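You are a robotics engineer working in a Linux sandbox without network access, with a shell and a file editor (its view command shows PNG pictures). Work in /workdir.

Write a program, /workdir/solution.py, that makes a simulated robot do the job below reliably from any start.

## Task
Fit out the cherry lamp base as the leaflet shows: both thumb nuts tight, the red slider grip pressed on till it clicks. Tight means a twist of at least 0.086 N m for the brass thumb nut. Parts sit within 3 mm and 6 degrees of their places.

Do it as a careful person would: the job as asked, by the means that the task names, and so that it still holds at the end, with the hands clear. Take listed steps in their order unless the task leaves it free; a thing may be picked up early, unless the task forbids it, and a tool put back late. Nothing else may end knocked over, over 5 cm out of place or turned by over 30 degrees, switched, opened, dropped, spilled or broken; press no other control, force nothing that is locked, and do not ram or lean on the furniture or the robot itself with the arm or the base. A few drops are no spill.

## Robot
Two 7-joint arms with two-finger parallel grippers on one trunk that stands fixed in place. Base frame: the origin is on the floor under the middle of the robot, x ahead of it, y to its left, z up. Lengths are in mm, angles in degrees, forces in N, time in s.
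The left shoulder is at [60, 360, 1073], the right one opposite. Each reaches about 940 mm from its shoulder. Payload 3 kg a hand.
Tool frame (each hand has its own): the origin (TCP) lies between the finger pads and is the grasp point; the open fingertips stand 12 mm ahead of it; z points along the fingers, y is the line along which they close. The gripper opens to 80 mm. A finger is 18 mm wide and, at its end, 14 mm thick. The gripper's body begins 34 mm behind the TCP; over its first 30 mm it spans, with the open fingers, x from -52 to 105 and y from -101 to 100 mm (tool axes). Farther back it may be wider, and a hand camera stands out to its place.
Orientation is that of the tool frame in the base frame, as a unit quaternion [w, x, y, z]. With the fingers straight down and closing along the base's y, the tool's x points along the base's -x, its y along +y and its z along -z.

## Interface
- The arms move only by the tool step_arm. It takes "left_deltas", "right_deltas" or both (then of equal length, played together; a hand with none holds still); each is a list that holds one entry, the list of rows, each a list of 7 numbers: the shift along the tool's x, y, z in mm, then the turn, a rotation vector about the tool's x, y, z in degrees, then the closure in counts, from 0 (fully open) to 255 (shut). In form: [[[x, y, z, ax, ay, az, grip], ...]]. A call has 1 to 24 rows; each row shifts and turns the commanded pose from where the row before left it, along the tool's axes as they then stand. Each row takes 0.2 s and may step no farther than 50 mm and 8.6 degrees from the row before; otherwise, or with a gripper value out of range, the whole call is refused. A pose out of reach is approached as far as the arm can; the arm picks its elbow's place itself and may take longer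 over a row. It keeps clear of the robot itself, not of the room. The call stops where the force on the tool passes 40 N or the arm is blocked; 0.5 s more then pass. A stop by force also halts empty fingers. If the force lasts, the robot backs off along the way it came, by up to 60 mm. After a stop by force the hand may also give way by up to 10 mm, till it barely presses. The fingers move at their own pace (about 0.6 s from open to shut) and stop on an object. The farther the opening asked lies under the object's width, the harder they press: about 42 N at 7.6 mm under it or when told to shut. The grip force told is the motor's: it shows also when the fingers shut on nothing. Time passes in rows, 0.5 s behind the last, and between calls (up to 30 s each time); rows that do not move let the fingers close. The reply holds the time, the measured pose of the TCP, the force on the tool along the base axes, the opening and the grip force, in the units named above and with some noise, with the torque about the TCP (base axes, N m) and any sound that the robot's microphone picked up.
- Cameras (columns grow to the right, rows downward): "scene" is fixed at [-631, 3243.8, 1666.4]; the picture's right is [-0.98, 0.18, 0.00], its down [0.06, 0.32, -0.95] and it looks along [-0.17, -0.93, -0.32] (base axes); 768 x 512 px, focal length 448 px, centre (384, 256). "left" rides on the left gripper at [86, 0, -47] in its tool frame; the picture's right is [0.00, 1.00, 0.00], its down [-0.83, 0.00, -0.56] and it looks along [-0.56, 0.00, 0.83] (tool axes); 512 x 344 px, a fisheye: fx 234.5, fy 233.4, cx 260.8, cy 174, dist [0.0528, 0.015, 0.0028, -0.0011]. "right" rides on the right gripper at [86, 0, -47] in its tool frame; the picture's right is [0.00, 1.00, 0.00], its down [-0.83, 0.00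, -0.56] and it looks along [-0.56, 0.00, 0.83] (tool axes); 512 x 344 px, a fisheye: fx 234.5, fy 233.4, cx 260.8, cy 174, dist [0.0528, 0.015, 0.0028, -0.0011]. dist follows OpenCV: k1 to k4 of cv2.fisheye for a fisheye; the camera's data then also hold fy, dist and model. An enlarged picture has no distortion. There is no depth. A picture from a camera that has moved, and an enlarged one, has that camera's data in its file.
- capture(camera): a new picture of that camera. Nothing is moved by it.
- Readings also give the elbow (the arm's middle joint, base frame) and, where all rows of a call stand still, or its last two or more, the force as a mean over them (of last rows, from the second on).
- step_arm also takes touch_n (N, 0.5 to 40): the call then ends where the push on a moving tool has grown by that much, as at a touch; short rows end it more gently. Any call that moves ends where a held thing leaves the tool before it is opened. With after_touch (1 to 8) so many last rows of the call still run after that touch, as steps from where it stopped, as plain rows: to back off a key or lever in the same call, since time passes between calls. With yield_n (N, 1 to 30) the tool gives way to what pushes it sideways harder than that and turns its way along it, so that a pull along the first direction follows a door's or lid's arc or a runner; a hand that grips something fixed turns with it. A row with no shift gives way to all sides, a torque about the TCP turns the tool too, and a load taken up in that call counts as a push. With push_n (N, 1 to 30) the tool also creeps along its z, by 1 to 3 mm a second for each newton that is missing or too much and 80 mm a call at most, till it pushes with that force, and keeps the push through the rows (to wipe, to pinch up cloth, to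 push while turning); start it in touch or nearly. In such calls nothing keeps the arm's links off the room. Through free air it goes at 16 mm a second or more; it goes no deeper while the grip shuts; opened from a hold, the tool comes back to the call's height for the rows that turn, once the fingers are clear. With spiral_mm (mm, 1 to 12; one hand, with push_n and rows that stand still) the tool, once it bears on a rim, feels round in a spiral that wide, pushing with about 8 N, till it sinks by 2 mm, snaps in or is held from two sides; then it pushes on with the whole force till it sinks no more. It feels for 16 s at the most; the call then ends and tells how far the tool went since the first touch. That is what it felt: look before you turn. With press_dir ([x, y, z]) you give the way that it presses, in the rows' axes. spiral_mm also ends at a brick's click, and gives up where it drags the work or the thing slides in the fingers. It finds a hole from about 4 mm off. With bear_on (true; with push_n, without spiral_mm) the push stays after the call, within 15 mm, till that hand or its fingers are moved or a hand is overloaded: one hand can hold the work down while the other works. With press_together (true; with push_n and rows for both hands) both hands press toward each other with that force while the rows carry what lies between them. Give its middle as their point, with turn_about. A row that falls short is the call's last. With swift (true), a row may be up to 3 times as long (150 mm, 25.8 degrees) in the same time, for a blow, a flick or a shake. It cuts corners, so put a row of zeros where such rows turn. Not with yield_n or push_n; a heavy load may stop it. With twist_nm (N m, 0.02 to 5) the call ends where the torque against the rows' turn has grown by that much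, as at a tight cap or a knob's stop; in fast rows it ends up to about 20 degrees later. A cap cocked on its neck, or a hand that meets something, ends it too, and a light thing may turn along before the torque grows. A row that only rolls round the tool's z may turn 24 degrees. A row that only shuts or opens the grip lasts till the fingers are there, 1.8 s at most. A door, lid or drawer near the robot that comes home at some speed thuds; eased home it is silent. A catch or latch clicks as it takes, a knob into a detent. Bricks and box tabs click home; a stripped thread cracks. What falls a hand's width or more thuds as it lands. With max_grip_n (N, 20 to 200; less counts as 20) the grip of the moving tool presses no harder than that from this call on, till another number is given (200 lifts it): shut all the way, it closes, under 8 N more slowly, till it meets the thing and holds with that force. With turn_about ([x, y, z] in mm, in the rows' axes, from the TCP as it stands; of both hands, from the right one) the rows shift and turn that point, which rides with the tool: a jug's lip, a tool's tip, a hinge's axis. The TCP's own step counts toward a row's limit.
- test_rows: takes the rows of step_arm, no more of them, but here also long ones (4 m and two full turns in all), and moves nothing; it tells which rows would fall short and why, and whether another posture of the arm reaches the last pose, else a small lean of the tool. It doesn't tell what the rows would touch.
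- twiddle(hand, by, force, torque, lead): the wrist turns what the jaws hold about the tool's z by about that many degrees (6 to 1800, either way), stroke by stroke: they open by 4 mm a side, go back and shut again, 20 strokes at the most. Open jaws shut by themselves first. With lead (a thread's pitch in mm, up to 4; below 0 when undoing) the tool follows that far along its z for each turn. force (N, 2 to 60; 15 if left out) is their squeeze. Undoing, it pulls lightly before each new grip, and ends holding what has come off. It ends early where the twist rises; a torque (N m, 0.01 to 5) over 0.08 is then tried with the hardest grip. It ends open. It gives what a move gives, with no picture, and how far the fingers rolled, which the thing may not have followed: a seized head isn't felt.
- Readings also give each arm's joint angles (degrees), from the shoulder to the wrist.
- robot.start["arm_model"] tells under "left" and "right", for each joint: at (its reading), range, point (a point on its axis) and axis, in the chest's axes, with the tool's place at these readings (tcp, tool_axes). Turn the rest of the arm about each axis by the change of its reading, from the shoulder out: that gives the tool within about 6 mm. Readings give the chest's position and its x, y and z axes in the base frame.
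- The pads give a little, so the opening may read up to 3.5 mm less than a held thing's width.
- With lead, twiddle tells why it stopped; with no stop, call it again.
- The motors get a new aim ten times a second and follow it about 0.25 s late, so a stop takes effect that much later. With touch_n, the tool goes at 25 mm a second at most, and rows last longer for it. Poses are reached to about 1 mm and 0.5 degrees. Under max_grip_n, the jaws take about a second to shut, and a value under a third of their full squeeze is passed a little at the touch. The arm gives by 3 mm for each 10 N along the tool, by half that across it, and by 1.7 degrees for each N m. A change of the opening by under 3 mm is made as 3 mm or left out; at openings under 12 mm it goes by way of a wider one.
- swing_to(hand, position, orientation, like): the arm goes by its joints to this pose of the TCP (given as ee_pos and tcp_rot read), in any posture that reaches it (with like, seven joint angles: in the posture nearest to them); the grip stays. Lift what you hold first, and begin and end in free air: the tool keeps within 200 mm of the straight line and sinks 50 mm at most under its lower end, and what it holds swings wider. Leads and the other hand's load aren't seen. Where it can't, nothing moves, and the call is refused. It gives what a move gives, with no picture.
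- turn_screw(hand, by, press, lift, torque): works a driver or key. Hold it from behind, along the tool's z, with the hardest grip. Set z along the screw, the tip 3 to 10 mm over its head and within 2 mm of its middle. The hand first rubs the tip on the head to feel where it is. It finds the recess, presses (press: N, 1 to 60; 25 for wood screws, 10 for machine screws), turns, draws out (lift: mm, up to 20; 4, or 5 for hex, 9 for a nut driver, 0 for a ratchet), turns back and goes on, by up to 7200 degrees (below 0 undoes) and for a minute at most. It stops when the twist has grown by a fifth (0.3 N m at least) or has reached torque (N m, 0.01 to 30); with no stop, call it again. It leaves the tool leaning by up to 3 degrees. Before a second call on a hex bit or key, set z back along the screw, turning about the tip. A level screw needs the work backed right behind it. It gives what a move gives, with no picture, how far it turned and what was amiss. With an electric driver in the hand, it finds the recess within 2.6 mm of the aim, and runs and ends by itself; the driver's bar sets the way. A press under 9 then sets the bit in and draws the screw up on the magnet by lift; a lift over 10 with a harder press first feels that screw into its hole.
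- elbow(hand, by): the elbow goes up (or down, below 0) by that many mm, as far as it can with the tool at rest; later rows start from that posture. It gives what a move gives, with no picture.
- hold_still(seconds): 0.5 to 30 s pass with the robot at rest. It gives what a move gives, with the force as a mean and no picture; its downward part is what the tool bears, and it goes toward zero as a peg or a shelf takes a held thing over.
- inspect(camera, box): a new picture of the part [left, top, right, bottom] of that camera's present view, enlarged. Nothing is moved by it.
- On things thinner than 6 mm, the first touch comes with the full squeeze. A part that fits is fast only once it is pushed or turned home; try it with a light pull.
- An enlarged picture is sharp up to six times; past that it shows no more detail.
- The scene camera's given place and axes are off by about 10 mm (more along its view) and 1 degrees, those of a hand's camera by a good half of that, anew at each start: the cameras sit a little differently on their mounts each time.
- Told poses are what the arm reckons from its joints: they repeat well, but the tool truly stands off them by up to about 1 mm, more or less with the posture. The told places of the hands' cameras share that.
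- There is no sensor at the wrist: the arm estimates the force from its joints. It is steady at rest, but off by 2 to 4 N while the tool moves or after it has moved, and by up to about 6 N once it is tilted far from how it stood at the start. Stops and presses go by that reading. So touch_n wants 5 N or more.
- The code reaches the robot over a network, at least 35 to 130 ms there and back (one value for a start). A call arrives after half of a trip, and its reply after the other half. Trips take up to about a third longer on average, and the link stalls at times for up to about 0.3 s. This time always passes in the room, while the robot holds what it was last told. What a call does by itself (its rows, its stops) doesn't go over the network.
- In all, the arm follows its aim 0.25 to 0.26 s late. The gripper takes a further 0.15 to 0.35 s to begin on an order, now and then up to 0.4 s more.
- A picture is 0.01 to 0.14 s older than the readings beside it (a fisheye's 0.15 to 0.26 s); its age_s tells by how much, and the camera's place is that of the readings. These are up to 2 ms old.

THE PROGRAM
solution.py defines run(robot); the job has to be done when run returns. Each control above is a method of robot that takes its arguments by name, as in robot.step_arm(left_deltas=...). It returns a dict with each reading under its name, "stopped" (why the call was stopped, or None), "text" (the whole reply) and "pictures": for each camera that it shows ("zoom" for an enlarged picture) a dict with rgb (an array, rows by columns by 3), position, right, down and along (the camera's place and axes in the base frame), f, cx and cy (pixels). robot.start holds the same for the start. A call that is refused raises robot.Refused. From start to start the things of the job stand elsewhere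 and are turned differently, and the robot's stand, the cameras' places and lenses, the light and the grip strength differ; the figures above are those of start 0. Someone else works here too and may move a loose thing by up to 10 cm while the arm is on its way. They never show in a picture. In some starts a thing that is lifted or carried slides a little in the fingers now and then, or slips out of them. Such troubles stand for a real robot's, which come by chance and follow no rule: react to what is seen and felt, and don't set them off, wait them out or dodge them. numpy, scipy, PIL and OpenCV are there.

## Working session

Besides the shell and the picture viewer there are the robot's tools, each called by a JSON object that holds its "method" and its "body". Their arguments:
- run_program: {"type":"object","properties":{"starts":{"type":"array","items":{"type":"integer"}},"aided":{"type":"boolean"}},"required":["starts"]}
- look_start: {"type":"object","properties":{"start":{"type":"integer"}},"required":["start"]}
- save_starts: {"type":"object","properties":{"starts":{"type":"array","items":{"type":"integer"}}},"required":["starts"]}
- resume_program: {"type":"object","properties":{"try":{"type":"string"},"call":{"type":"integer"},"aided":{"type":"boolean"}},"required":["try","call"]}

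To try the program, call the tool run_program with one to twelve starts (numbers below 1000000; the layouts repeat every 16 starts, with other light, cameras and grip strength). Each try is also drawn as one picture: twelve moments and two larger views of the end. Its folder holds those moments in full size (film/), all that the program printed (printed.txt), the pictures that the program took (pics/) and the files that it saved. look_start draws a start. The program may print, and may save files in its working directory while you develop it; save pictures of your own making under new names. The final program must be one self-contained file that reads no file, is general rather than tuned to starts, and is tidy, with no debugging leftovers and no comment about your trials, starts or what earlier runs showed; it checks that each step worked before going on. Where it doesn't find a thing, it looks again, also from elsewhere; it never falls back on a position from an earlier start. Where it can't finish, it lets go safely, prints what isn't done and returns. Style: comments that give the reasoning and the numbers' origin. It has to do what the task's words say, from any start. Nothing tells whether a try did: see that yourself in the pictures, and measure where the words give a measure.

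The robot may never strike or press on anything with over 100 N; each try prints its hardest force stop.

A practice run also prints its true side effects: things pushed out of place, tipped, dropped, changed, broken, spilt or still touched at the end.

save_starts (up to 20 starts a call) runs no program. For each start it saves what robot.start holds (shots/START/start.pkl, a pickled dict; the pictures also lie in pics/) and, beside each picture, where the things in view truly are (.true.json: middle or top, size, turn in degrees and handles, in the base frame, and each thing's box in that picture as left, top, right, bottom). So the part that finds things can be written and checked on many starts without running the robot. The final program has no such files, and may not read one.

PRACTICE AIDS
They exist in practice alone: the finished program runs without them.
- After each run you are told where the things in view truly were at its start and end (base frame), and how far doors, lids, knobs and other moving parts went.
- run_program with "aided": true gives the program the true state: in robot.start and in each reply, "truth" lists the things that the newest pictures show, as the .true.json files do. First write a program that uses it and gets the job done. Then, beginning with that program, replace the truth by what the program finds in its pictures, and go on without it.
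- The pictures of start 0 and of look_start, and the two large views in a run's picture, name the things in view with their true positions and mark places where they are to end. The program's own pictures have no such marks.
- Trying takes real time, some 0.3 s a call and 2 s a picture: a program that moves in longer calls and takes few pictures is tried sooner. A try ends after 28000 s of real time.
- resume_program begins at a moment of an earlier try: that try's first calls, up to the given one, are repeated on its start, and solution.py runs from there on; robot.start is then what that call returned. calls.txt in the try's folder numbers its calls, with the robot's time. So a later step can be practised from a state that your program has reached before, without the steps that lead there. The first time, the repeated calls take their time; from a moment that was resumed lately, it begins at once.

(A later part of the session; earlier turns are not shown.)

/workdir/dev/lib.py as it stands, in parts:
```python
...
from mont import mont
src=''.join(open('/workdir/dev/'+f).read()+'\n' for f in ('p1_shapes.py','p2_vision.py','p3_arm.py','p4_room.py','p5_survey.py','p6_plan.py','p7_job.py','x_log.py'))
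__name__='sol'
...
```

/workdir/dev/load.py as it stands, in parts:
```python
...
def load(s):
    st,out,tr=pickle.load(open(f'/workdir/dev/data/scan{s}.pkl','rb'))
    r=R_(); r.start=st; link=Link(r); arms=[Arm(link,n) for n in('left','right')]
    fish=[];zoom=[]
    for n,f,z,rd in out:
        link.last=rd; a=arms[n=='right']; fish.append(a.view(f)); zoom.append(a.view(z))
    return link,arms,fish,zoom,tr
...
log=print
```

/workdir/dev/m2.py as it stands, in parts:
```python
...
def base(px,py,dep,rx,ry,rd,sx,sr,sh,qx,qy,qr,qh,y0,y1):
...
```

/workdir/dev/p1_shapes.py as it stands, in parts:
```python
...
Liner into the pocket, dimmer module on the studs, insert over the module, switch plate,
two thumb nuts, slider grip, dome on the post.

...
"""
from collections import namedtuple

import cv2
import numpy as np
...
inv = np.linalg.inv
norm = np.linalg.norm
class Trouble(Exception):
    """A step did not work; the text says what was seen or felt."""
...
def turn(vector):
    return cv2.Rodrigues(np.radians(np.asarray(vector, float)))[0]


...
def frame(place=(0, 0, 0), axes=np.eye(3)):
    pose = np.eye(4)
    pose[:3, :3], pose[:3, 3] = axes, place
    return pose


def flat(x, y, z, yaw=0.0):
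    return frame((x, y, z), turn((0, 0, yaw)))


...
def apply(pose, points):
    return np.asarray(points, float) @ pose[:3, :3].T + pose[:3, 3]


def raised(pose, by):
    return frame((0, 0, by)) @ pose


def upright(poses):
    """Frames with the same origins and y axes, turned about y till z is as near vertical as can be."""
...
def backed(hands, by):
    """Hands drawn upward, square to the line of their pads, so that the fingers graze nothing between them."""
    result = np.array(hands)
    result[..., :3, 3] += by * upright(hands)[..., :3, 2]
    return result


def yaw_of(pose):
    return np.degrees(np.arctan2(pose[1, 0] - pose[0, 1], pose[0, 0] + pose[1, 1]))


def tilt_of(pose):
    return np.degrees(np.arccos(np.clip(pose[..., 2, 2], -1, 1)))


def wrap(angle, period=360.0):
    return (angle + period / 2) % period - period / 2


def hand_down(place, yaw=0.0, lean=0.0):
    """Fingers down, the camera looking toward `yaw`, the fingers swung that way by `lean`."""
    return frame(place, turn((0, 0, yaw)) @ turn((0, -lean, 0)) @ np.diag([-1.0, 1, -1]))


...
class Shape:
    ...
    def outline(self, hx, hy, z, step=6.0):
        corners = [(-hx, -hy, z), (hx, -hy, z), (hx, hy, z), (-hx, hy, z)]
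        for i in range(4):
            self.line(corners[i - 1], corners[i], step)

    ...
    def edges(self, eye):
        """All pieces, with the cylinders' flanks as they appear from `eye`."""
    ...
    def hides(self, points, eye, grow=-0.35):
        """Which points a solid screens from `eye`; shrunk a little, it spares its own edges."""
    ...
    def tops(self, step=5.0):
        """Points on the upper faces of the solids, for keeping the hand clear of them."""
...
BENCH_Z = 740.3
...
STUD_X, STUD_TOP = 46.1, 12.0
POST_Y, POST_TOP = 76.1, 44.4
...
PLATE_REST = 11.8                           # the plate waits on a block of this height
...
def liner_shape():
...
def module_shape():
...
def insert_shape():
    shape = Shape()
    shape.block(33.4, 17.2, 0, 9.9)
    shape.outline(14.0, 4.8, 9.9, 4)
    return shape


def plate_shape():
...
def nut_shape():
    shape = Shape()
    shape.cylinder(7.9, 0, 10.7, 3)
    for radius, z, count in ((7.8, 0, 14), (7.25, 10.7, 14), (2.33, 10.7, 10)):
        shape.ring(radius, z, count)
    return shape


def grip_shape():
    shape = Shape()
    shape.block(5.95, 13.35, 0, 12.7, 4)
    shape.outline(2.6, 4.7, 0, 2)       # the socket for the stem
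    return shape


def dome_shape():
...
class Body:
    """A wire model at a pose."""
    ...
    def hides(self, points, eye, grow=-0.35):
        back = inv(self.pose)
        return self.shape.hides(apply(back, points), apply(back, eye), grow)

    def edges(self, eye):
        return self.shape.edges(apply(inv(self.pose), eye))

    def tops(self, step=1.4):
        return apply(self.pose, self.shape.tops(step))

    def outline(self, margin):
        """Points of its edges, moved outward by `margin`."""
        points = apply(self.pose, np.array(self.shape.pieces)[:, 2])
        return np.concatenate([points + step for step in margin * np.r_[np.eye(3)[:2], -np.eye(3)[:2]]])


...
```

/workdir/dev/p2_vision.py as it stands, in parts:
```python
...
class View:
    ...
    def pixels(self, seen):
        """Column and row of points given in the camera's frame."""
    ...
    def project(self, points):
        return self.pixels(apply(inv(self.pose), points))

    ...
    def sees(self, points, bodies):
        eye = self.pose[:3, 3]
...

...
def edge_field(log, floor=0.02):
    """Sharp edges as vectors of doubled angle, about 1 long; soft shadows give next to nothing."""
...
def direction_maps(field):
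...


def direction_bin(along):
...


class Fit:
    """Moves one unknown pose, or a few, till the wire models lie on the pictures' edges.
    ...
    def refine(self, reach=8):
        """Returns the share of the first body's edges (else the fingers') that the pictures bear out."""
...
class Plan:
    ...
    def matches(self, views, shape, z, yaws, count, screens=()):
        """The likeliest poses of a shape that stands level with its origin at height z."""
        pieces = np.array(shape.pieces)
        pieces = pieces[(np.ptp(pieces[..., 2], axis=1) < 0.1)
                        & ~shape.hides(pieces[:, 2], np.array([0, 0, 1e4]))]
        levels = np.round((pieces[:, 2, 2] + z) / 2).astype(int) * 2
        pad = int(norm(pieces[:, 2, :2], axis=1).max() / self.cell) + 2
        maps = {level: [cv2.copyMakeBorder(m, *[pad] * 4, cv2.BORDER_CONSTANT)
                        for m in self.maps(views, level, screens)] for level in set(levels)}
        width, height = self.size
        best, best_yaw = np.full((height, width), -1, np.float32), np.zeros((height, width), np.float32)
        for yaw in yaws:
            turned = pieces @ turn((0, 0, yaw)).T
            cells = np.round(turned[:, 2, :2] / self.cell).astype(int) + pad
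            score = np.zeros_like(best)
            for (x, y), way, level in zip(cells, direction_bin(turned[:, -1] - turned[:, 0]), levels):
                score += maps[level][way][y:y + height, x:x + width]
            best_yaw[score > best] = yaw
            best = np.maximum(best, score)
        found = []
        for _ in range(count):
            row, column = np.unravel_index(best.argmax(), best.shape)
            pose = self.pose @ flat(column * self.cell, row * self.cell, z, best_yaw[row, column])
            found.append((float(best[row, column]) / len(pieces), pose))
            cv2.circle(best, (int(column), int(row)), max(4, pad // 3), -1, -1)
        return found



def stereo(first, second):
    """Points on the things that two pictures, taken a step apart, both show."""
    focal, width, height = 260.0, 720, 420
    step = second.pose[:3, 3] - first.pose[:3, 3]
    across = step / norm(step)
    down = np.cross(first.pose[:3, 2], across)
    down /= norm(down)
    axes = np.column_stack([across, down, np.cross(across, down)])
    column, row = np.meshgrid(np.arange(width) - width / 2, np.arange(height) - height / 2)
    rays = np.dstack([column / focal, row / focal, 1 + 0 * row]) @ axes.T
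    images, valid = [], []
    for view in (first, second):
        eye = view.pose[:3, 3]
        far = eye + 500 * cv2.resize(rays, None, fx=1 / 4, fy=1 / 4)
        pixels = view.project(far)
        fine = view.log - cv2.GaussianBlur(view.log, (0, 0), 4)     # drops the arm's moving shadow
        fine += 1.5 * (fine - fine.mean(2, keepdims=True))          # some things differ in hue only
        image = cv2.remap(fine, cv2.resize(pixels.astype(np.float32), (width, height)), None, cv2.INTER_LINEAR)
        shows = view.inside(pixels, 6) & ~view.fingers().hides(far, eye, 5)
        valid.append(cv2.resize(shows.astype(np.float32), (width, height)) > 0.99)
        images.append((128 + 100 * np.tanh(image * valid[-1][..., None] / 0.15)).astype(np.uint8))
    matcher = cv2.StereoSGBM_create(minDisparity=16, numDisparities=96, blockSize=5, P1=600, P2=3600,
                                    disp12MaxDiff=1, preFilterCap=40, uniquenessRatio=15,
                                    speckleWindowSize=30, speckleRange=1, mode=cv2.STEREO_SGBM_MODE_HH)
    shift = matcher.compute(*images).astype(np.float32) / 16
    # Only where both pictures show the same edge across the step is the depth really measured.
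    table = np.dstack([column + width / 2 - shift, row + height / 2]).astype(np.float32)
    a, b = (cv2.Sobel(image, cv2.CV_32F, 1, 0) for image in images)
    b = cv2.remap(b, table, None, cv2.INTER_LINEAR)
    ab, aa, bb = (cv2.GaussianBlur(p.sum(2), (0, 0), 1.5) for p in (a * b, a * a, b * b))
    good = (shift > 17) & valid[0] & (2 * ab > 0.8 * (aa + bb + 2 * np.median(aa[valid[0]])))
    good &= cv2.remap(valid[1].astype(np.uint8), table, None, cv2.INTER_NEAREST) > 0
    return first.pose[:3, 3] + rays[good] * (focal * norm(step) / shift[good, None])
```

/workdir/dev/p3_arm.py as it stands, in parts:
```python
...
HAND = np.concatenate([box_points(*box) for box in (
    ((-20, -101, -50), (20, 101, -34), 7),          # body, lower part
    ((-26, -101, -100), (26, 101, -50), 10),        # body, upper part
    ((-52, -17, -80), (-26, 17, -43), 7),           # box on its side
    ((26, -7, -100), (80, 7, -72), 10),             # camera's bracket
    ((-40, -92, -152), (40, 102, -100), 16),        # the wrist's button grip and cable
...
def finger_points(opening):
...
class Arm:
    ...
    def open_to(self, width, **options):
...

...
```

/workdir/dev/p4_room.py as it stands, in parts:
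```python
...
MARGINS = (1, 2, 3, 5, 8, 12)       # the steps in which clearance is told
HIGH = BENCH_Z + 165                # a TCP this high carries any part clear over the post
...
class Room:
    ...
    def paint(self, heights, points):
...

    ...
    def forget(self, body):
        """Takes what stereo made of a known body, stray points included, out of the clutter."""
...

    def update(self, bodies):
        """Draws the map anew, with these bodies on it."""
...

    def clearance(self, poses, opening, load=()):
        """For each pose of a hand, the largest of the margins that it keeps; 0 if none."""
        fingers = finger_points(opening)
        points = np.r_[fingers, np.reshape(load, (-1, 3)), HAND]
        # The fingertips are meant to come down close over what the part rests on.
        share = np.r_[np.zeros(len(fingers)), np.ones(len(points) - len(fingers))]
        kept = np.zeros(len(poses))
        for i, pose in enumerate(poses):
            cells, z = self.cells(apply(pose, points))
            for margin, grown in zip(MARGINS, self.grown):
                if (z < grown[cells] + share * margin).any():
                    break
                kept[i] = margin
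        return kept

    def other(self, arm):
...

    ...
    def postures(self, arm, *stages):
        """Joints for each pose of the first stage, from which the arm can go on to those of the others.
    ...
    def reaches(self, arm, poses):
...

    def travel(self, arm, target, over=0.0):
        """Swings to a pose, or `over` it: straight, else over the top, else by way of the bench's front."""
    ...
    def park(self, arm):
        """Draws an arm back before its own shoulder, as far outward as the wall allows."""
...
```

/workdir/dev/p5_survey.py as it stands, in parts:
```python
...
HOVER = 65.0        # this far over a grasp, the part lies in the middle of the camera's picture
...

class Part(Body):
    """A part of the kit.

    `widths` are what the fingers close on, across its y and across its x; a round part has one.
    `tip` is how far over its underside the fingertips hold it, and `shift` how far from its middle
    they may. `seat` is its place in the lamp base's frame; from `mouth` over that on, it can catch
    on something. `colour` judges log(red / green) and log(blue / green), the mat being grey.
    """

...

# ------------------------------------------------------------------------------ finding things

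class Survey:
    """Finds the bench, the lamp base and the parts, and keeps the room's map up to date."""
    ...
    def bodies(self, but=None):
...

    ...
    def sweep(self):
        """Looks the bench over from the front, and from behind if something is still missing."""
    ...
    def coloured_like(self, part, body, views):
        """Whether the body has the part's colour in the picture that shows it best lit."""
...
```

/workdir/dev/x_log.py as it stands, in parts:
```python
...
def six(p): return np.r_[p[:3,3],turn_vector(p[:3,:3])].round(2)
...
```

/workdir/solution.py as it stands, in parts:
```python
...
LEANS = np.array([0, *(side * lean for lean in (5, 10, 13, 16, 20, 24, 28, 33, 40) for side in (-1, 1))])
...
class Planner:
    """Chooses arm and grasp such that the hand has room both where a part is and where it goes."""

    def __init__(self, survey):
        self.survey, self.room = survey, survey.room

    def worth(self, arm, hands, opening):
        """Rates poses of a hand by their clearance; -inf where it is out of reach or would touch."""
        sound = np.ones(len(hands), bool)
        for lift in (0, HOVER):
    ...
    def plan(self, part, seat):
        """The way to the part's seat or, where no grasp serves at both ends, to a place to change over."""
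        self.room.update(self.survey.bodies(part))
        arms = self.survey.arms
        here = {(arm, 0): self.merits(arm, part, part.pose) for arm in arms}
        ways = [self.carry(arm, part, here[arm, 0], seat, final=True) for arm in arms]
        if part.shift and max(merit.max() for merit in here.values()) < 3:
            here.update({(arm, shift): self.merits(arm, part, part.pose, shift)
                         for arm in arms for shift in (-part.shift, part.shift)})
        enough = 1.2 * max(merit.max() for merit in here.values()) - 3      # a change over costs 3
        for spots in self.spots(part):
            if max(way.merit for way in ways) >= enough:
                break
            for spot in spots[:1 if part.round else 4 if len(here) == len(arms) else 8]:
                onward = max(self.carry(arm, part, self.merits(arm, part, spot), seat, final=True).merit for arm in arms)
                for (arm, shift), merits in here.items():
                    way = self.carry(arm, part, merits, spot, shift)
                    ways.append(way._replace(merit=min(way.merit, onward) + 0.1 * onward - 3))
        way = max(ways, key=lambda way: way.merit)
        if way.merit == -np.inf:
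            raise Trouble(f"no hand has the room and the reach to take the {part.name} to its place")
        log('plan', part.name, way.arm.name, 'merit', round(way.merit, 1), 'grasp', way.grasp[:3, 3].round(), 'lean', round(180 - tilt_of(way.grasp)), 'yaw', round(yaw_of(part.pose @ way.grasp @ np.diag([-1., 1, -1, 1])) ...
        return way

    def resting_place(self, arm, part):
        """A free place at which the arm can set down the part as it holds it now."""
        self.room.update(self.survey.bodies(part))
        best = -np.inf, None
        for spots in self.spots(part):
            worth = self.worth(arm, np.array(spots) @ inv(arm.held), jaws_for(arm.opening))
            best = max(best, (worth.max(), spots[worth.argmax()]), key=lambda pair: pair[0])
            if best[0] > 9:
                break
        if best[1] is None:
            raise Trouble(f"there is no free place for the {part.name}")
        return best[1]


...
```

```bash
cd /workdir/dev; python - <<'E'
s=open('p5_survey.py').read()
a=s.index('class Part(Body):'); b=s.index('# ------------------------------------------------------------------------------ finding things')
s=s[:a]+'''LEANS = np.unique(np.outer((-1, 1), (0, 5, 10, 13, 16, 20, 24, 28, 33, 40, 47, 55, 62, 70, 90, 110, 130, 140, 148)))
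# The tool's pose in the part's frame, the part's width there, and whether it will do for fitting the part.
Grasp = namedtuple("Grasp", "tool width cost fits")


def pinch(yaw, width, length, bounds, tip, aside=0.0, spare=False):
    """The grasps on two opposite faces, `width` apart, `length` long and between the heights `bounds`.

    The camera looks toward `yaw`. The fingertips come down to `tip` over the part's underside at
    every lean. Grasps higher up or off the middle hold less well; a `spare` pinch only serves
    to bring the part to where it can be taken better.
    """
    slides = {0.0: 0, -2.5: 0.8, 2.5: 0.8, **({-0.3 * length: 2, 0.3 * length: 2} if length > 40 else {})}
    grasps = []
    for slide, cost in slides.items():
        xs = np.unique((slide + np.arange(-12, 13)).clip(-length / 2, length / 2))
        face = np.stack(np.meshgrid(xs, aside, np.arange(*bounds, 0.5)), -1)[0]
        for lean, lift in product(LEANS, (0, 2.5, 5, 8)):
            height = tip + lift + 4 * np.cos(np.radians(lean)) + 8 * abs(np.sin(np.radians(lean)))
            tool = hand_down((slide, aside, height), 0, lean) @ frame((0, 0, -8))
            x, _, z = np.moveaxis(apply(inv(tool), face), -1, 0)
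            if ((abs(x) <= 7) & (z > -6) & (z < 11)).sum(1).max() >= 6:     # 3 mm of the face bear on the pads
                grasps.append(Grasp(flat(0, 0, 0, yaw) @ tool, width, cost + 0.5 * lift + 3 * spare,
                                    not (spare or slide or lift > 2.5 or abs(lean) > 20)))
    return grasps


class Part(Body):
    """A part of the kit.

    `seat` is its place in the lamp base's frame. From `mouth` over that on it can catch on something,
    and the hand brings it to `drop` over it. Turns by `step` about its upright axis leave it as it was.
    `colour` judges log(red / green) and log(blue / green), the mat being grey.
    """

    def __init__(self, name, shape, grasps, seat, mouth, drop=0.0, step=180, colour=plain, rest=0.0, squeeze=30):
        super().__init__(shape)
        self.name, self.grasps, self.seat, self.mouth, self.drop = name, grasps, frame(seat), mouth, drop
        self.colour, self.rest, self.squeeze = colour, rest, squeeze
        self.round = step < 180
        self.turns = np.array([flat(0, 0, 0, yaw) for yaw in range(0, 360, step)])
        self.height = shape.tops()[:, 2].max()
        self.done = False
        self.left_at = None     # where a hand last had it or touched it
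        self.misses = []        # places where a closer look did not find it

    def spread(self, spread):
        return np.array(spread, float) * (1, 1, 1, 1, 1, 1e-3 if self.round else 1)


def kit():
    """The parts in the leaflet's order. The thin-walled ones are held more gently."""
    def block(length, width, bounds, tip, **options):
        return pinch(0, width, length, bounds, tip, **options) + pinch(90, length, width, bounds, tip, **options)

    def nut(side):
        """A nut is screwed on about the tool's axis, so the hand must stand upright on it."""
        grasps = [grasp._replace(fits=grasp.fits and tilt_of(grasp.tool) > 179)
                  for grasp in pinch(0, 15.8, 0, (0, 10.7), 1.2)]
        return Part("thumb nut", nut_shape(), grasps, (side * STUD_X, 0, 7.8), 4.2, drop=4.2, step=15, squeeze=44,
                    colour=lambda red, blue: blue < -0.08 and red - blue > 0.12 and red < 0.45)
    return [
        # The liner sinks deeper than the fingers may go: it is let go with the tips 1.7 mm over the base.
        Part("pocket liner", liner_shape(), block(67.0, 42.6, (0, 26.5), 18.0), (0, 0, -30), 30, drop=13.7,
             colour=lambda red, blue: blue - red > 0.22),
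        Part("dimmer module", module_shape(),
             block(56.0, 24.1, (21.8, 30.8), 23.5) + pinch(0, 32.2, 56.2, (0, 19.5), 10, spare=True),
             (0, 0, -21.8), 20),
        Part("dimmer insert", insert_shape(), block(66.8, 34.4, (0, 9.9), 2.0), (0, 0, 0.5), 10),
        # The plate is taken by its top step, as its full width leaves the open jaws no play,
        # or at the end of the arm's reach by the bar beside its window.
        Part("switch plate", plate_shape(),
             pinch(0, 61.5, 120, (2, 7.5), 2.7)
             + [grasp for side in (-1, 1) for grasp in pinch(90, 20.5, 18, (2, 7.5), 2.7, side * 44.5, spare=True)],
             (0, 0, 0), 13, rest=PLATE_REST),
        nut(-1), nut(1),
        Part("slider grip", grip_shape(), block(11.9, 26.7, (0, 12.7), 2.5), (0, 0, 11), 6, squeeze=44,
             colour=lambda red, blue: red > 0.2 and blue > -0.2),
        Part("pierced dome", dome_shape(), pinch(0, 47.2, 0, (0, 22.5), 8.0), (0, POST_Y, 0), 10, step=15)]


def jaws_for(width):
    """The opening with which the fingers come down round a part."""
    return width + 8


'''+s[b:]
s+='''
    def look_round(self, place):
        """Pictures of a place from up to four sides, from a height at which the hand clears the post."""
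        arm = min(self.arms, key=lambda arm: norm(arm.chain.shoulder - place))
        out = place - arm.chain.shoulder
        stations = {}
        for heading in (0, -80, 80, 180, -40, 40):
            over = flat(*place[:2], HIGH, np.degrees(np.arctan2(out[1], out[0])) + heading)
            poses = [over @ hand_down((-back, 0, 0), 0, lean) for back, lean in ((15, 0), (-15, -12), (50, 0), (100, 18))]
            good = self.room.reaches(arm, poses) & (self.room.clearance(poses, 80) >= MARGINS[-1])
            if good.any() and len(stations) < 4:
                stations[heading] = poses[good.argmax()]
        views = []
        for heading in sorted(stations):
            self.room.park(self.room.other(arm))
            self.room.travel(arm, stations[heading])
            if arm.closure:
                arm.open_to(80)
            views.append(arm.zoom((121, 0, 391, 270)))
        return views

    def hunt(self, part, place):
        """Looks for a part that may have fallen over, within 100 mm of a place."""
        known = self.bodies(part)
        self.room.update(known)
        views = self.look_round(place)
        if len(views) < 2:
            return
        steps = np.arange(-100, 101, 4.0)
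        places = np.array([(x, y, 0) for x in steps for y in steps if np.hypot(x, y) < 115]) + place * (1, 1, 0)
        ground = self.room.ground(known)
        found = []
        for pose in Hunt(views, part.shape, known).search(places, ground):
            body = Body(part.shape, pose)
            support = Fit(views, [(body, (3, 3, 3, 6, 6, 6))], known).refine(8)
            log('hunt', part.name, round(support, 2), six(body.pose), round(tilt_of(body.pose)), self.coloured_like(part, body, views))
            if support > 0.3 and self.coloured_like(part, body, views):
                found.append((support, body.pose))
        if found:
            part.pose = max(found, key=lambda find: find[0])[1]
            self.room.forget(part)
        for view in views: log('hunted', part.name, view=view, bodies=[part] if found else [], screens=self.bodies())

    def locate(self, part):
        """Looks where the part was left, then over the whole bench, and then closely, piece by piece."""
        if part.pose is None and part.left_at is not None and not self.stale:
            self.hunt(part, part.left_at)
        if part.pose is None or self.stale:
            self.sweep()
        places = list(apply(self.room.bench.pose, list(product((-105, 85), (-210, -30, 150, 330), (0,)))))
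        if part.left_at is not None:
            places = sorted(places + [part.left_at], key=lambda place: norm(place - part.left_at))
        while part.pose is None and places:
            self.hunt(part, places.pop(0))
        if part.pose is None:
            raise Trouble(f"the {part.name} is not to be seen")
'''
open('p5_survey.py','w').write(s)
s=open('p1_shapes.py').read().replace('from collections import namedtuple\n','from collections import namedtuple\nfrom itertools import product\n'); open('p1_shapes.py','w').write(s)
s=open('p4_room.py').read().replace('''    def clearance(self, poses''','''    def ground(self, bodies):
        """A function that tells how high these bodies, or the bench, stand under points."""
        heights = np.zeros(self.SIZE, np.float32)
        for body in bodies:
            self.paint(heights, body.tops())
        return lambda points: BENCH_Z + heights[self.cells(points)[0]]

    def clearance(self, poses''');open('p4_room.py','w').write(s)
s=open('p2_vision.py').read().replace('''        return found



def stereo''','''        return found


class Hunt:
    """Finds a shape that may lie any way up, from the edges that the known bodies don't account for."""

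    FACES = ((0, 0, 0),) * 4 + ((90, 0, 0), (-90, 0, 0), (0, 90, 0), (0, -90, 0), (180, 0, 0), (180, 0, 0))

    def __init__(self, views, shape, known):
        self.shape, self.looks = shape, []
        self.points = np.array(shape.pieces)[:, 2]
        self.middle = (self.points.min(0) + self.points.max(0)) / 2
        self.random = np.random.default_rng(0)
        for view in views:
            unknown = np.ones(view.log.shape[:2], np.float32)
            for body in known:
                pieces = apply(body.pose, body.edges(view.pose[:3, 3]))
                ends = view.project(pieces[view.sees(pieces[:, ::2], known).all(1)][:, ::4])
                cv2.polylines(unknown, list((1.22 * ends - 0.22 * ends[:, ::-1]).round().astype(np.int32)), False, 0, 4)
            small, unknown = (cv2.resize(image, None, fx=0.5, fy=0.5, interpolation=cv2.INTER_AREA)
                              for image in (view.log, unknown))
            maps = np.array([cv2.GaussianBlur(cv2.dilate(m, np.ones((3, 3))), (0, 0), 1.2)
                             for m in direction_maps(edge_field(small) * unknown[..., None])])
            self.looks.append((view, np.pad(maps, ((0, 0), (1, 1), (1, 1)))))

    def scores(self, axes, places):
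        """How well the shape, turned to `axes`, meets the edges with its middle at each of the places."""
        total = np.zeros(len(places))
        for view, maps in self.looks:
            eye = (view.pose[:3, 3] - places.mean(0)) @ axes + self.middle
            pieces = self.shape.edges(eye)
            pieces = pieces[~self.shape.hides(pieces[:, 2], eye)]
            pieces = (pieces[np.linspace(0, len(pieces) - 1, 32).astype(int)] - self.middle) @ axes.T
            ends = view.project(pieces[:, ::4] + places.mean(0))
            seen = apply(inv(view.pose), places)[:, None] + pieces[:, 2] @ view.pose[:3, :3]
            cells = (view.pixels(seen.astype(np.float32)) / 2 + 1.25).astype(int)
            total += maps[direction_bin(ends[:, 1] - ends[:, 0]), cells[..., 1].clip(0, maps.shape[1] - 1),
                          cells[..., 0].clip(0, maps.shape[2] - 1)].mean(1)
        return total / len(self.looks)

    def best(self, axes, places):
        scores = self.scores(axes, places)
        return scores.max(), axes, places[scores.argmax()]

    def search(self, places, ground, draws=1500):
        """The likeliest poses: each face in turn lies on the ground, or is tipped up from it."""
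        random, leaders = self.random, []
        for draw in range(draws):
            tipped = random.normal(size=3) * (1, 1, 0) * random.choice((0, 10, 20))
            axes = turn(tipped) @ turn((0, 0, random.uniform(0, 360))) @ turn(self.FACES[draw % len(self.FACES)])
            points = (self.points[::len(self.points) // 60 + 1] - self.middle) @ axes.T
            rest = (ground(places[:, None] + points) - points[:, 2]).max(1)
            leaders.append(self.best(axes, np.c_[places[:, :2], rest]))
        around = np.array(list(product((-1, 0, 1), repeat=3)))
        for keep, size in ((120, 3.0), (60, 2.0), (30, 1.5), (20, 1.0), (12, 0.7)):
            leaders = sorted(leaders, key=lambda leader: -leader[0])[:keep]
            for i in list(range(keep)) * 12:
                _, axes, place = leaders[i]
                trial = self.best(turn(random.normal(size=3) * 2 * size) @ axes, place + size * around)
                leaders[i] = max(leaders[i], trial, key=lambda leader: leader[0])
        return [frame(place - axes @ self.middle, axes) for _, axes, place in leaders]


def stereo''');open('p2_vision.py','w').write(s)
E
cat > p6_plan.py <<'E'

# ------------------------------------------------------------------------------ planning

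# Near the bench, the camera touches at a lean of 38 to its side, the gripper's body at 52 to the other.
LEAN_LIMITS = (-48, 35)
# The part is taken at `pose` and brought to `goal`, which is its seat if the way is `final`.
Way = namedtuple("Way", "merit arm grasp pose goal final")


def joined(first, second):
    """The merit of a way whose ends have these merits: the worse one counts most."""
    return np.minimum(first, second) + 0.2 * (first + second)


def release(part, tool):
    """The pose in which to let a part go, held at `tool`, so that it settles on its underside.

    Failing that, on its side, from where a second grasp can turn it on. None if neither can be had.
    """
    across = tool[:3, 1]
    lean = np.degrees(np.arctan2(tool[:3, 2] @ np.cross(across, (0, 0, 1)), -tool[2, 2]))
    # No part tips over at under 43 degrees from upright, nor at under 16 from its side.
    for rest, limit in ((0, 26), (90 * np.sign(lean), 10)):
        roll = lean - np.clip(lean - rest, *LEAN_LIMITS)
        if abs(roll - rest) <= limit:
            pose = frame(axes=turn(roll * across))
            fingers = apply(pose @ tool, finger_points(40)) - (0, 0, 1)
            return raised(pose, -np.r_[Body(part.shape, pose).outline(0), fingers][:, 2].min())
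    return None


class Planner:
    """Chooses arm and grasp such that the hand has room both where a part is and where it goes."""

    def __init__(self, survey):
        self.survey, self.room = survey, survey.room
        self.shunned = []       # poses of a hand at which something went wrong

    def grazes(self, part, grasp, hand):
        """Whether the open hand, on its way down, would meet the part itself."""
        points = apply(grasp.tool, np.r_[finger_points(jaws_for(grasp.width)), HAND])
        points = points[norm(points, axis=1) < 90]
        up = (grasp.tool @ inv(hand) @ upright(hand))[:3, 2]
        return part.shape.hides(points, points + HOVER * up, -1.8).any()

    def rate(self, arm, part, poses, grasps, enough=np.inf):
        """The merit of each grasp on the part at each pose: 10 at best, -inf where it can't be had.

        Clearance counts most, then an upright hand; from the robot's side the camera has the best
        light. The costly tests stop once `enough` grasps have passed them.
        """
        tools, widths, costs, _ = (np.array(column * len(poses)) for column in zip(*grasps))
        hands = np.repeat(poses, len(grasps), 0) @ tools
        lean = 180 - tilt_of(hands)
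        merit = -0.1 * lean - 1.2 * (lean > 4.5) - 0.4 * hands[:, :2, 0] @ self.room.bench.pose[:2, 0] - costs
        for hand in self.shunned:
            merit -= 1.5 * (norm((hands - hand)[:, :3] * (45, 45, 45, 1), axis=(1, 2)) < 30)
        merit[(lean > 52) | (abs(hands[:, 2, 1]) > 0.65)] = -np.inf
        for width in set(widths):
            some = np.isfinite(merit) & (widths == width)
            kept = self.room.clearance(hands[some], jaws_for(width))
            merit[some] += np.where(kept > 0, 11 - 11 / kept.clip(1), -np.inf)
        order = np.argsort(-merit)[:np.isfinite(merit).sum()]
        passed = []
        while len(order) and len(passed) < enough:
            some, order = order[:150], order[150:]
            reached = np.isfinite(self.room.postures(arm, backed(hands[some], HOVER), hands[some])[:, 0])
            passed += [i for i in some[reached] if not self.grazes(part, grasps[i % len(grasps)], hands[i])]
        return np.where(np.isin(np.arange(len(merit)), passed), merit, -np.inf).reshape(len(poses), -1)

    def spots(self, part):
        """Roomy places on the mat; at each, poses 15 degrees apart."""
        room = self.room
        free = ndimage.distance_transform_edt(room.heights < 1) * room.CELL
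        places = apply(room.bench.pose, list(product(range(-150, 131, 10), range(-220, 271, 10), (0,))))
        gaps = free[room.cells(places)[0]] - norm(np.ptp(part.shape.tops(), axis=0)) / 2
        chosen = []
        for place, gap in sorted(zip(places, gaps), key=lambda pair: -pair[1]):
            if (gap > 6 or not chosen) and len(chosen) < 14 and all(norm(place - other) > 50 for other in chosen):
                chosen.append(place)
        return np.array([flat(*place, yaw) for place in chosen for yaw in range(0, 360, 15)])

    def at_seat(self, arm, part, seat):
        """The grasps with which the arm can fit the part, the best first, each as a way without a start."""
        grasps = [grasp for grasp in part.grasps if grasp.fits]
        goals = seat @ part.turns
        merits = self.rate(arm, part, goals, grasps)
        if part.name == "thumb nut":        # it is turned by 60 degrees to either side
            merits = np.min([np.roll(merits, steps, 0) for steps in (-4, 0, 4)], axis=0)
        return [Way(column.max(), arm, grasp, None, goals[column.argmax()], True)
                for grasp, column in zip(grasps, merits.T) if column.max() > -np.inf]

    def change_overs(self, part, endings):
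        """Ways to set the part down where, or how, it can be taken better."""
        spots = self.spots(part)
        onward = np.full(len(spots), -np.inf)
        for arm in self.survey.arms:
            for ending in [ending for ending in endings if ending.arm is arm][:3]:
                merits = self.rate(arm, part, spots, [ending.grasp]).reshape(-1, len(part.turns), 24 // len(part.turns))
                merits = np.broadcast_to(merits.max(1, keepdims=True), merits.shape).ravel()
                onward = np.maximum(onward, joined(merits, ending.merit))
        # A part on its side must come upright in one go; only one that is upside down may take two.
        releases = [(grasp, pose) for grasp in part.grasps for pose in [release(part, grasp.tool)]
                    if pose is not None and (tilt_of(pose) < 45 or tilt_of(part.pose) > 120)]
        poses = part.pose @ part.turns
        for arm in self.survey.arms:
            here = self.rate(arm, part, poses, [grasp for grasp, _ in releases], enough=100)
            for i in np.argsort(-here.max(0))[:min(10, np.isfinite(here.max(0)).sum())]:
                grasp, pose = releases[i]
                there = self.rate(arm, part, spots @ pose, [grasp])[:, 0]
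                merits = np.minimum(joined(here[:, i].max(), there), onward) + 0.1 * onward
                merits -= 3 + 0.003 * norm((spots - part.pose)[:, :2, 3], axis=1) + 0.1 * abs(wrap(tilt_of(pose), 90))
                yield Way(merits.max(), arm, grasp, poses[here[:, i].argmax()], spots[merits.argmax()] @ pose, False)

    def endings(self, part):
        self.room.update(self.survey.bodies(part))
        seat = raised(self.survey.base.pose @ part.seat, part.drop)
        endings = sorted((way for arm in self.survey.arms for way in self.at_seat(arm, part, seat)),
                         key=lambda way: -way.merit)
        if not endings:
            raise Trouble(f"no hand has the room and the reach to fit the {part.name}")
        return endings

    def plan(self, part):
        """The way to the part's seat or, where no grasp serves at both ends, to a place to change over."""
        endings, poses, ways = self.endings(part), part.pose @ part.turns, []
        for arm in self.survey.arms:
            mine = [ending for ending in endings if ending.arm is arm]
            if mine and tilt_of(part.pose) < 4:
                here = self.rate(arm, part, poses, [ending.grasp for ending in mine])
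                ways += [ending._replace(merit=joined(column.max(), ending.merit), pose=poses[column.argmax()])
                         for ending, column in zip(mine, here.T)]
        if not any(way.merit > 1.1 * joined(10, endings[0].merit) - 4.5 for way in ways):
            ways += self.change_overs(part, endings)
        way = max(ways, key=lambda way: way.merit, default=None)
        if way is None or way.merit == -np.inf:
            raise Trouble(f"no hand has the room and the reach to take the {part.name}")
        log('plan', part.name, way.arm.name, 'merit', round(way.merit, 1), 'w', way.grasp.width, 'cost', way.grasp.cost, 'at', way.grasp.tool[:3, 3].round(), 'leans', *[round(180 - tilt_of(p @ way.grasp.tool)) for p in (way.pose, way.goal)], 'yaws', *[round(yaw_of(p @ way.grasp.tool @ np.diag([-1., 1, -1, 1]))) for p in (way.pose, way.goal)], 'clear', self.room.clearance([way.pose @ way.grasp.tool, way.goal @ way.grasp.tool], jaws_for(way.grasp.width)), 'elbow', self.room.postures(way.arm, [way.pose @ way.grasp.tool, way.goal @ way.grasp.tool])[:, 2], 'to', 'seat' if way.final else (way.goal[:2, 3].round(), round(tilt_of(way.goal))))
        return way

    def resting_place(self, arm, part):
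        """A pose on a free place in which the arm can let go of the part as it holds it now."""
        self.room.update(self.survey.bodies(part))
        grasp = Grasp(inv(arm.held), arm.opening, 0, False)
        pose = release(part, grasp.tool)
        if pose is not None:
            goals = self.spots(part) @ pose
            merits = self.rate(arm, part, goals, [grasp])[:, 0] - 0.003 * norm((goals - arm.pose)[:, :2, 3], axis=1)
            if merits.max() > -np.inf:
                return goals[merits.argmax()]
        raise Trouble(f"there is no free place for the {part.name}")
E
cat > t_plan.py <<'E'
from load import *
import load as L_
ims=[]
def survey(s):
    link,arms,fish,zoom,tr=load(s); parts=kit()
    for a in arms: a.zoom=(lambda a: lambda box:a.first_view)(a)
    sv=Survey(arms,parts); sv.scan=lambda b:(fish,zoom); sv.circle_base=lambda:[]
    L_.log=lambda *a:None
    sv.sweep(); L_.log=print
    for p in parts:
        T=[t for t in tr if t['name'].split()[-1]==p.name.split()[-1]]
        if p.pose is None:
            T=[t for t in T if all(q.pose is None or norm(q.pose[:2,3]-t['centre'][:2])>8 for q in parts)]
            print('MISSING',p.name,[t['centre'] for t in T]); p.pose=flat(*T[0]['centre'][:2],BENCH_Z,T[0]['yaw'])
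        elif min(norm(p.pose[:2,3]-t['centre'][:2]) for t in T)>4: print('WRONG',p.name,p.pose[:3,3],[t['centre'] for t in T])
    sv.room.update(sv.bodies())
    return sv,parts,arms,tr
if __name__=='__main__':
  for s in map(int,sys.argv[1:]):
    print('=====',s); t0=time.time(); sv,parts,arms,tr=survey(s)
    pl=Planner(sv); t1=time.time()
    for p in parts:
        try:
            for _ in range(3):
                w=pl.plan(p); p.pose=raised(w.goal,-p.drop*w.final)
                if w.final: break
                if tilt_of(p.pose)>1: p.pose=flat(*p.pose[:2,3],BENCH_Z,yaw_of(p.pose))
        except Trouble as e: print('TROUBLE',e); p.pose=sv.base.pose@p.seat
        p.done=True
    print('times',round(t1-t0,1),round(time.time()-t1,1),flush=True)
E
(python t_plan.py 1 4 7 9 > o1.txt 2>&1 &) ; python t_plan.py 12 13 14 15; sleep 5; cat o1.txt
```

```text
===== 12
TROUBLE no hand has the room and the reach to fit the pocket liner
TROUBLE no hand has the room and the reach to fit the dimmer module
plan dimmer insert left merit -8.0 w 66.8 cost 0.8 at [ 0.  8. 16.] leans 47 47 yaws -144 -165 clear [5. 2.] elbow [0. 0.] to (array([751.,  53.]), 0)
plan dimmer insert right merit -4.1 w 34.4 cost 1.25 at [ 3.  0. 19.] leans 20 20 yaws -75 -84 clear [12.  1.] elbow [0. 0.] to seat
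TROUBLE no hand has the room and the reach to fit the switch plate
plan thumb nut right merit 14.4 w 15.8 cost 0.0 at [ 0.  0. 13.] leans 0 0 yaws 0 -9 clear [12. 12.] elbow [0. 0.] to seat
plan thumb nut right merit 9.4 w 15.8 cost 0.0 at [-1.  0. 14.] leans 5 5 yaws -75 0 clear [ 8. 12.] elbow [0. 0.] to (array([ 642., -427.]), 0)
plan thumb nut right merit 14.2 w 15.8 cost 0.0 at [ 0.  0. 13.] leans 0 0 yaws 0 -24 clear [12. 12.] elbow [0. 0.] to seat
TROUBLE no hand has the room and the reach to take the slider grip
plan pierced dome right merit 9.6 w 47.2 cost 0.0 at [-3.  0. 22.] leans 20 20 yaws 0 6 clear [12.  8.] elbow [0. 0.] to seat
times 13.1 11.6
===== 13
plan pocket liner left merit 10.9 w 42.6 cost 1.25 at [ 0.  0. 32.] leans 0 0 yaws -19 -43 clear [12.  5.] elbow [0. 0.] to seat
plan dimmer module left merit 10.9 w 24.1 cost 1.25 at [ 0.  0. 38.] leans 0 0 yaws 95 -43 clear [12.  5.] elbow [0. 0.] to seat
plan dimmer insert left merit 10.9 w 34.4 cost 1.25 at [ 0.  0. 16.] leans 0 0 yaws 61 -43 clear [12.  5.] elbow [0. 0.] to seat
plan switch plate left merit 0.2 w 20.5 cost 3.0 at [-44.   4.  17.] leans 33 33 yaws 135 90 clear [ 8. 12.] elbow [-25.   0.] to (array([586., 220.]), 0)
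plan switch plate left merit 10.9 w 61.5 cost 0.0 at [ 0.  0. 15.] leans 0 0 yaws 0 -43 clear [12.  3.] elbow [0. 0.] to seat
plan thumb nut left merit 14.4 w 15.8 cost 0.0 at [ 0.  0. 13.] leans 0 0 yaws 75 47 clear [12. 12.] elbow [0. 0.] to seat
plan thumb nut left merit 14.1 w 15.8 cost 0.0 at [ 0.  0. 13.] leans 0 0 yaws 45 47 clear [ 8. 12.] elbow [0. 0.] to seat
plan slider grip left merit 14.2 w 26.7 cost 0.0 at [ 0.  0. 14.] leans 0 0 yaws -11 -43 clear [12. 12.] elbow [0. 0.] to seat
plan pierced dome left merit 10.6 w 47.2 cost 0.0 at [-2.  0. 21.] leans 13 13 yaws -15 47 clear [12.  8.] elbow [0. 0.] to seat
times 12.3 19.3
===== 14
MISSING thumb nut [[764.0, -371.0, 745.0]]
plan pocket liner right merit 8.2 w 42.6 cost 0.0 at [-3.  0. 32.] leans 20 20 yaws 3 -85 clear [12.  5.] elbow [  0. -25.] to seat
plan dimmer module right merit 10.9 w 24.1 cost 1.25 at [ 0.  0. 38.] leans 0 0 yaws -75 -85 clear [12.  5.] elbow [0. 0.] to seat
plan dimmer insert right merit 10.9 w 34.4 cost 1.25 at [ 0.  0. 16.] leans 0 0 yaws -83 -85 clear [12.  5.] elbow [-25.   0.] to seat
plan switch plate right merit 10.9 w 61.5 cost 0.0 at [ 0.  0. 15.] leans 0 0 yaws 6 -85 clear [12.  3.] elbow [0. 0.] to seat
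plan thumb nut right merit 6.6 w 15.8 cost 0.0 at [-3.  0. 15.] leans 24 24 yaws -90 0 clear [ 8. 12.] elbow [-25.   0.] to (array([ 550., -398.]), 0)
plan thumb nut right merit 14.4 w 15.8 cost 0.0 at [ 0.  0. 13.] leans 0 0 yaws 0 5 clear [12. 12.] elbow [0. 0.] to seat
plan thumb nut right merit 8.7 w 15.8 cost 0.0 at [ 0.  0. 13.] leans 0 0 yaws -81 5 clear [ 2. 12.] elbow [0. 0.] to seat
plan slider grip right merit 13.6 w 26.7 cost 0.0 at [ 0.  0. 14.] leans 0 0 yaws -77 -85 clear [12.  8.] elbow [0. 0.] to seat
plan pierced dome right merit 14.1 w 47.2 cost 0.0 at [ 0.  0. 20.] leans 0 0 yaws 0 5 clear [12.  8.] elbow [0. 0.] to seat
times 14.4 16.2
===== 15
MISSING thumb nut [[888.0, -224.0, 745.0]]
plan pocket liner right merit 10.8 w 42.6 cost 1.25 at [ 0.  0. 32.] leans 0 0 yaws 8 -90 clear [8. 5.] elbow [0. 0.] to seat
plan dimmer module right merit 10.9 w 24.1 cost 1.25 at [ 0.  0. 38.] leans 0 0 yaws 12 -90 clear [12.  5.] elbow [0. 0.] to seat
plan dimmer insert right merit 10.9 w 34.4 cost 1.25 at [ 0.  0. 16.] leans 0 0 yaws 46 -90 clear [12.  5.] elbow [0. 0.] to seat
plan switch plate right merit 10.9 w 61.5 cost 0.0 at [ 0.  0. 15.] leans 0 0 yaws 0 -90 clear [12.  3.] elbow [0. 0.] to seat
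plan thumb nut right merit 2.3 w 15.8 cost 1.25 at [ 2.  0. 17.] leans 16 16 yaws -180 0 clear [ 3. 12.] elbow [0. 0.] to (array([ 641., -428.]), 0)
plan thumb nut right merit 14.4 w 15.8 cost 0.0 at [ 0.  0. 13.] leans 0 0 yaws -15 0 clear [12. 12.] elbow [0. 0.] to seat
TROUBLE no hand has the room and the reach to take the thumb nut
plan slider grip right merit 9.8 w 11.9 cost 0.0 at [-0. -1. 16.] leans 10 10 yaws 16 0 clear [5. 5.] elbow [0. 0.] to seat
plan pierced dome right merit 14.1 w 47.2 cost 0.0 at [ 0.  0. 20.] leans 0 0 yaws 0 0 clear [12.  8.] elbow [0. 0.] to seat
times 14.2 19.4
===== 1
plan pocket liner right merit 11.0 w 42.6 cost 1.25 at [ 0.  0. 32.] leans 0 0 yaws 11 81 clear [12.  5.] elbow [0. 0.] to seat
plan dimmer module right merit 8.8 w 24.1 cost 0.0 at [-2.  0. 37.] leans 16 16 yaws -2 81 clear [12.  5.] elbow [0. 0.] to seat
plan dimmer insert right merit 10.9 w 34.4 cost 1.25 at [ 0.  0. 16.] leans 0 0 yaws -55 81 clear [12.  5.] elbow [0. 0.] to seat
plan switch plate right merit 11.0 w 61.5 cost 0.0 at [ 0.  0. 15.] leans 0 0 yaws 0 81 clear [12.  3.] elbow [0. 0.] to seat
plan thumb nut right merit 14.3 w 15.8 cost 0.0 at [ 0.  0. 13.] leans 0 0 yaws -60 6 clear [12. 12.] elbow [0. 0.] to seat
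plan thumb nut right merit 14.4 w 15.8 cost 0.0 at [ 0.  0. 13.] leans 0 0 yaws 0 6 clear [12. 12.] elbow [0. 0.] to seat
plan slider grip right merit 13.9 w 26.7 cost 0.0 at [ 0.  0. 14.] leans 0 0 yaws 42 81 clear [ 8. 12.] elbow [0. 0.] to seat
plan pierced dome right merit 14.1 w 47.2 cost 0.0 at [ 0.  0. 20.] leans 0 0 yaws 0 6 clear [12.  8.] elbow [0. 0.] to seat
times 13.2 4.2
===== 4
plan pocket liner left merit 8.5 w 42.6 cost 0.0 at [ 0.  0. 30.] leans 0 0 yaws -16 120 clear [12. 12.] elbow [ 0. 25.] to (array([631.,  62.]), 0)
plan pocket liner right merit 11.0 w 42.6 cost 1.25 at [ 0.  0. 32.] leans 0 0 yaws -60 77 clear [12.  5.] elbow [0. 0.] to seat
plan dimmer module right merit 11.0 w 24.1 cost 1.25 at [ 0.  0. 38.] leans 0 0 yaws -6 77 clear [12.  5.] elbow [0. 0.] to seat
plan dimmer insert right merit 9.0 w 34.4 cost 1.25 at [ 0.  0. 16.] leans 0 0 yaws 64 77 clear [3. 5.] elbow [0. 0.] to seat
plan switch plate right merit 11.0 w 61.5 cost 0.0 at [ 0.  0. 15.] leans 0 0 yaws 0 77 clear [12.  3.] elbow [0. 0.] to seat
plan thumb nut right merit 14.4 w 15.8 cost 0.0 at [ 0.  0. 13.] leans 0 0 yaws 0 2 clear [12. 12.] elbow [0. 0.] to seat
plan thumb nut right merit 8.6 w 15.8 cost 0.0 at [-1.  0. 14.] leans 10 10 yaws 0 0 clear [ 8. 12.] elbow [0. 0.] to (array([ 571., -428.]), 0)
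plan thumb nut right merit 14.4 w 15.8 cost 0.0 at [ 0.  0. 13.] leans 0 0 yaws 0 2 clear [12. 12.] elbow [0. 0.] to seat
plan slider grip right merit 13.7 w 26.7 cost 0.0 at [ 0.  0. 14.] leans 0 0 yaws 74 77 clear [12.  8.] elbow [0. 0.] to seat
plan pierced dome right merit 14.1 w 47.2 cost 0.0 at [ 0.  0. 20.] leans 0 0 yaws 0 2 clear [12.  8.] elbow [0. 0.] to seat
times 13.4 14.1
===== 7
plan pocket liner right merit 10.9 w 42.6 cost 1.25 at [ 0.  0. 32.] leans 0 0 yaws 12 88 clear [12.  5.] elbow [0. 0.] to seat
plan dimmer module left merit 8.6 w 56.0 cost 0.0 at [ 0.  0. 36.] leans 0 0 yaws -7 -120 clear [12. 12.] elbow [0. 0.] to (array([670.,  62.]), 0)
plan dimmer module right merit 10.9 w 24.1 cost 1.25 at [ 0.  0. 38.] leans 0 0 yaws -30 88 clear [12.  5.] elbow [0. 0.] to seat
plan dimmer insert right merit 8.4 w 66.8 cost 0.0 at [-0. -2. 15.] leans 13 13 yaws -49 0 clear [ 8. 12.] elbow [0. 0.] to (array([ 621., -428.]), 0)
plan dimmer insert right merit 10.8 w 34.4 cost 1.25 at [ 0.  0. 16.] leans 0 0 yaws -90 88 clear [12.  5.] elbow [0. 0.] to seat
plan switch plate right merit 10.9 w 61.5 cost 0.0 at [ 0.  0. 15.] leans 0 0 yaws 7 88 clear [12.  3.] elbow [0. 0.] to seat
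plan thumb nut right merit 14.4 w 15.8 cost 0.0 at [ 0.  0. 13.] leans 0 0 yaws 0 -2 clear [12. 12.] elbow [0. 0.] to seat
plan thumb nut right merit 14.3 w 15.8 cost 0.0 at [ 0.  0. 13.] leans 0 0 yaws -75 -2 clear [12. 12.] elbow [0. 0.] to seat
plan slider grip right merit 14.2 w 26.7 cost 0.0 at [ 0.  0. 14.] leans 0 0 yaws 40 88 clear [12. 12.] elbow [0. 0.] to seat
plan pierced dome right merit 14.1 w 47.2 cost 0.0 at [ 0.  0. 20.] leans 0 0 yaws 0 -2 clear [12.  8.] elbow [0. 0.] to seat
times 13.0 16.0
===== 9
MISSING thumb nut [[880.0, -236.0, 745.0]]
plan pocket liner left merit 5.5 w 42.6 cost 0.0 at [-4.  0. 32.] leans 33 33 yaws -52 0 clear [12. 12.] elbow [0. 0.] to (array([632., -48.]), 0)
plan pocket liner right merit 10.9 w 42.6 cost 1.25 at [ 0.  0. 32.] leans 0 0 yaws 0 -89 clear [12.  5.] elbow [0. 0.] to seat
plan dimmer module right merit 10.9 w 24.1 cost 1.25 at [ 0.  0. 38.] leans 0 0 yaws -28 -89 clear [12.  5.] elbow [0. 0.] to seat
plan dimmer insert right merit 10.9 w 34.4 cost 1.25 at [ 0.  0. 16.] leans 0 0 yaws -48 -89 clear [12.  5.] elbow [0. 0.] to seat
plan switch plate right merit 10.9 w 61.5 cost 0.0 at [ 0.  0. 15.] leans 0 0 yaws -1 -89 clear [12.  3.] elbow [0. 0.] to seat
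plan thumb nut right merit 14.4 w 15.8 cost 0.0 at [ 0.  0. 13.] leans 0 0 yaws 0 1 clear [12. 12.] elbow [0. 0.] to seat
TROUBLE no hand has the room and the reach to take the thumb nut
plan slider grip left merit 12.4 w 26.7 cost 0.0 at [ 0.  0. 14.] leans 0 0 yaws 19 -15 clear [12. 12.] elbow [0. 0.] to (array([702.,  52.]), 0)
plan slider grip right merit 14.2 w 26.7 cost 0.0 at [ 0.  0. 14.] leans 0 0 yaws -15 -89 clear [12. 12.] elbow [0. 0.] to seat
plan pierced dome right merit 14.1 w 47.2 cost 0.0 at [ 0.  0. 20.] leans 0 0 yaws 0 1 clear [12.  8.] elbow [0. 0.] to seat
times 13.6 27.0
```

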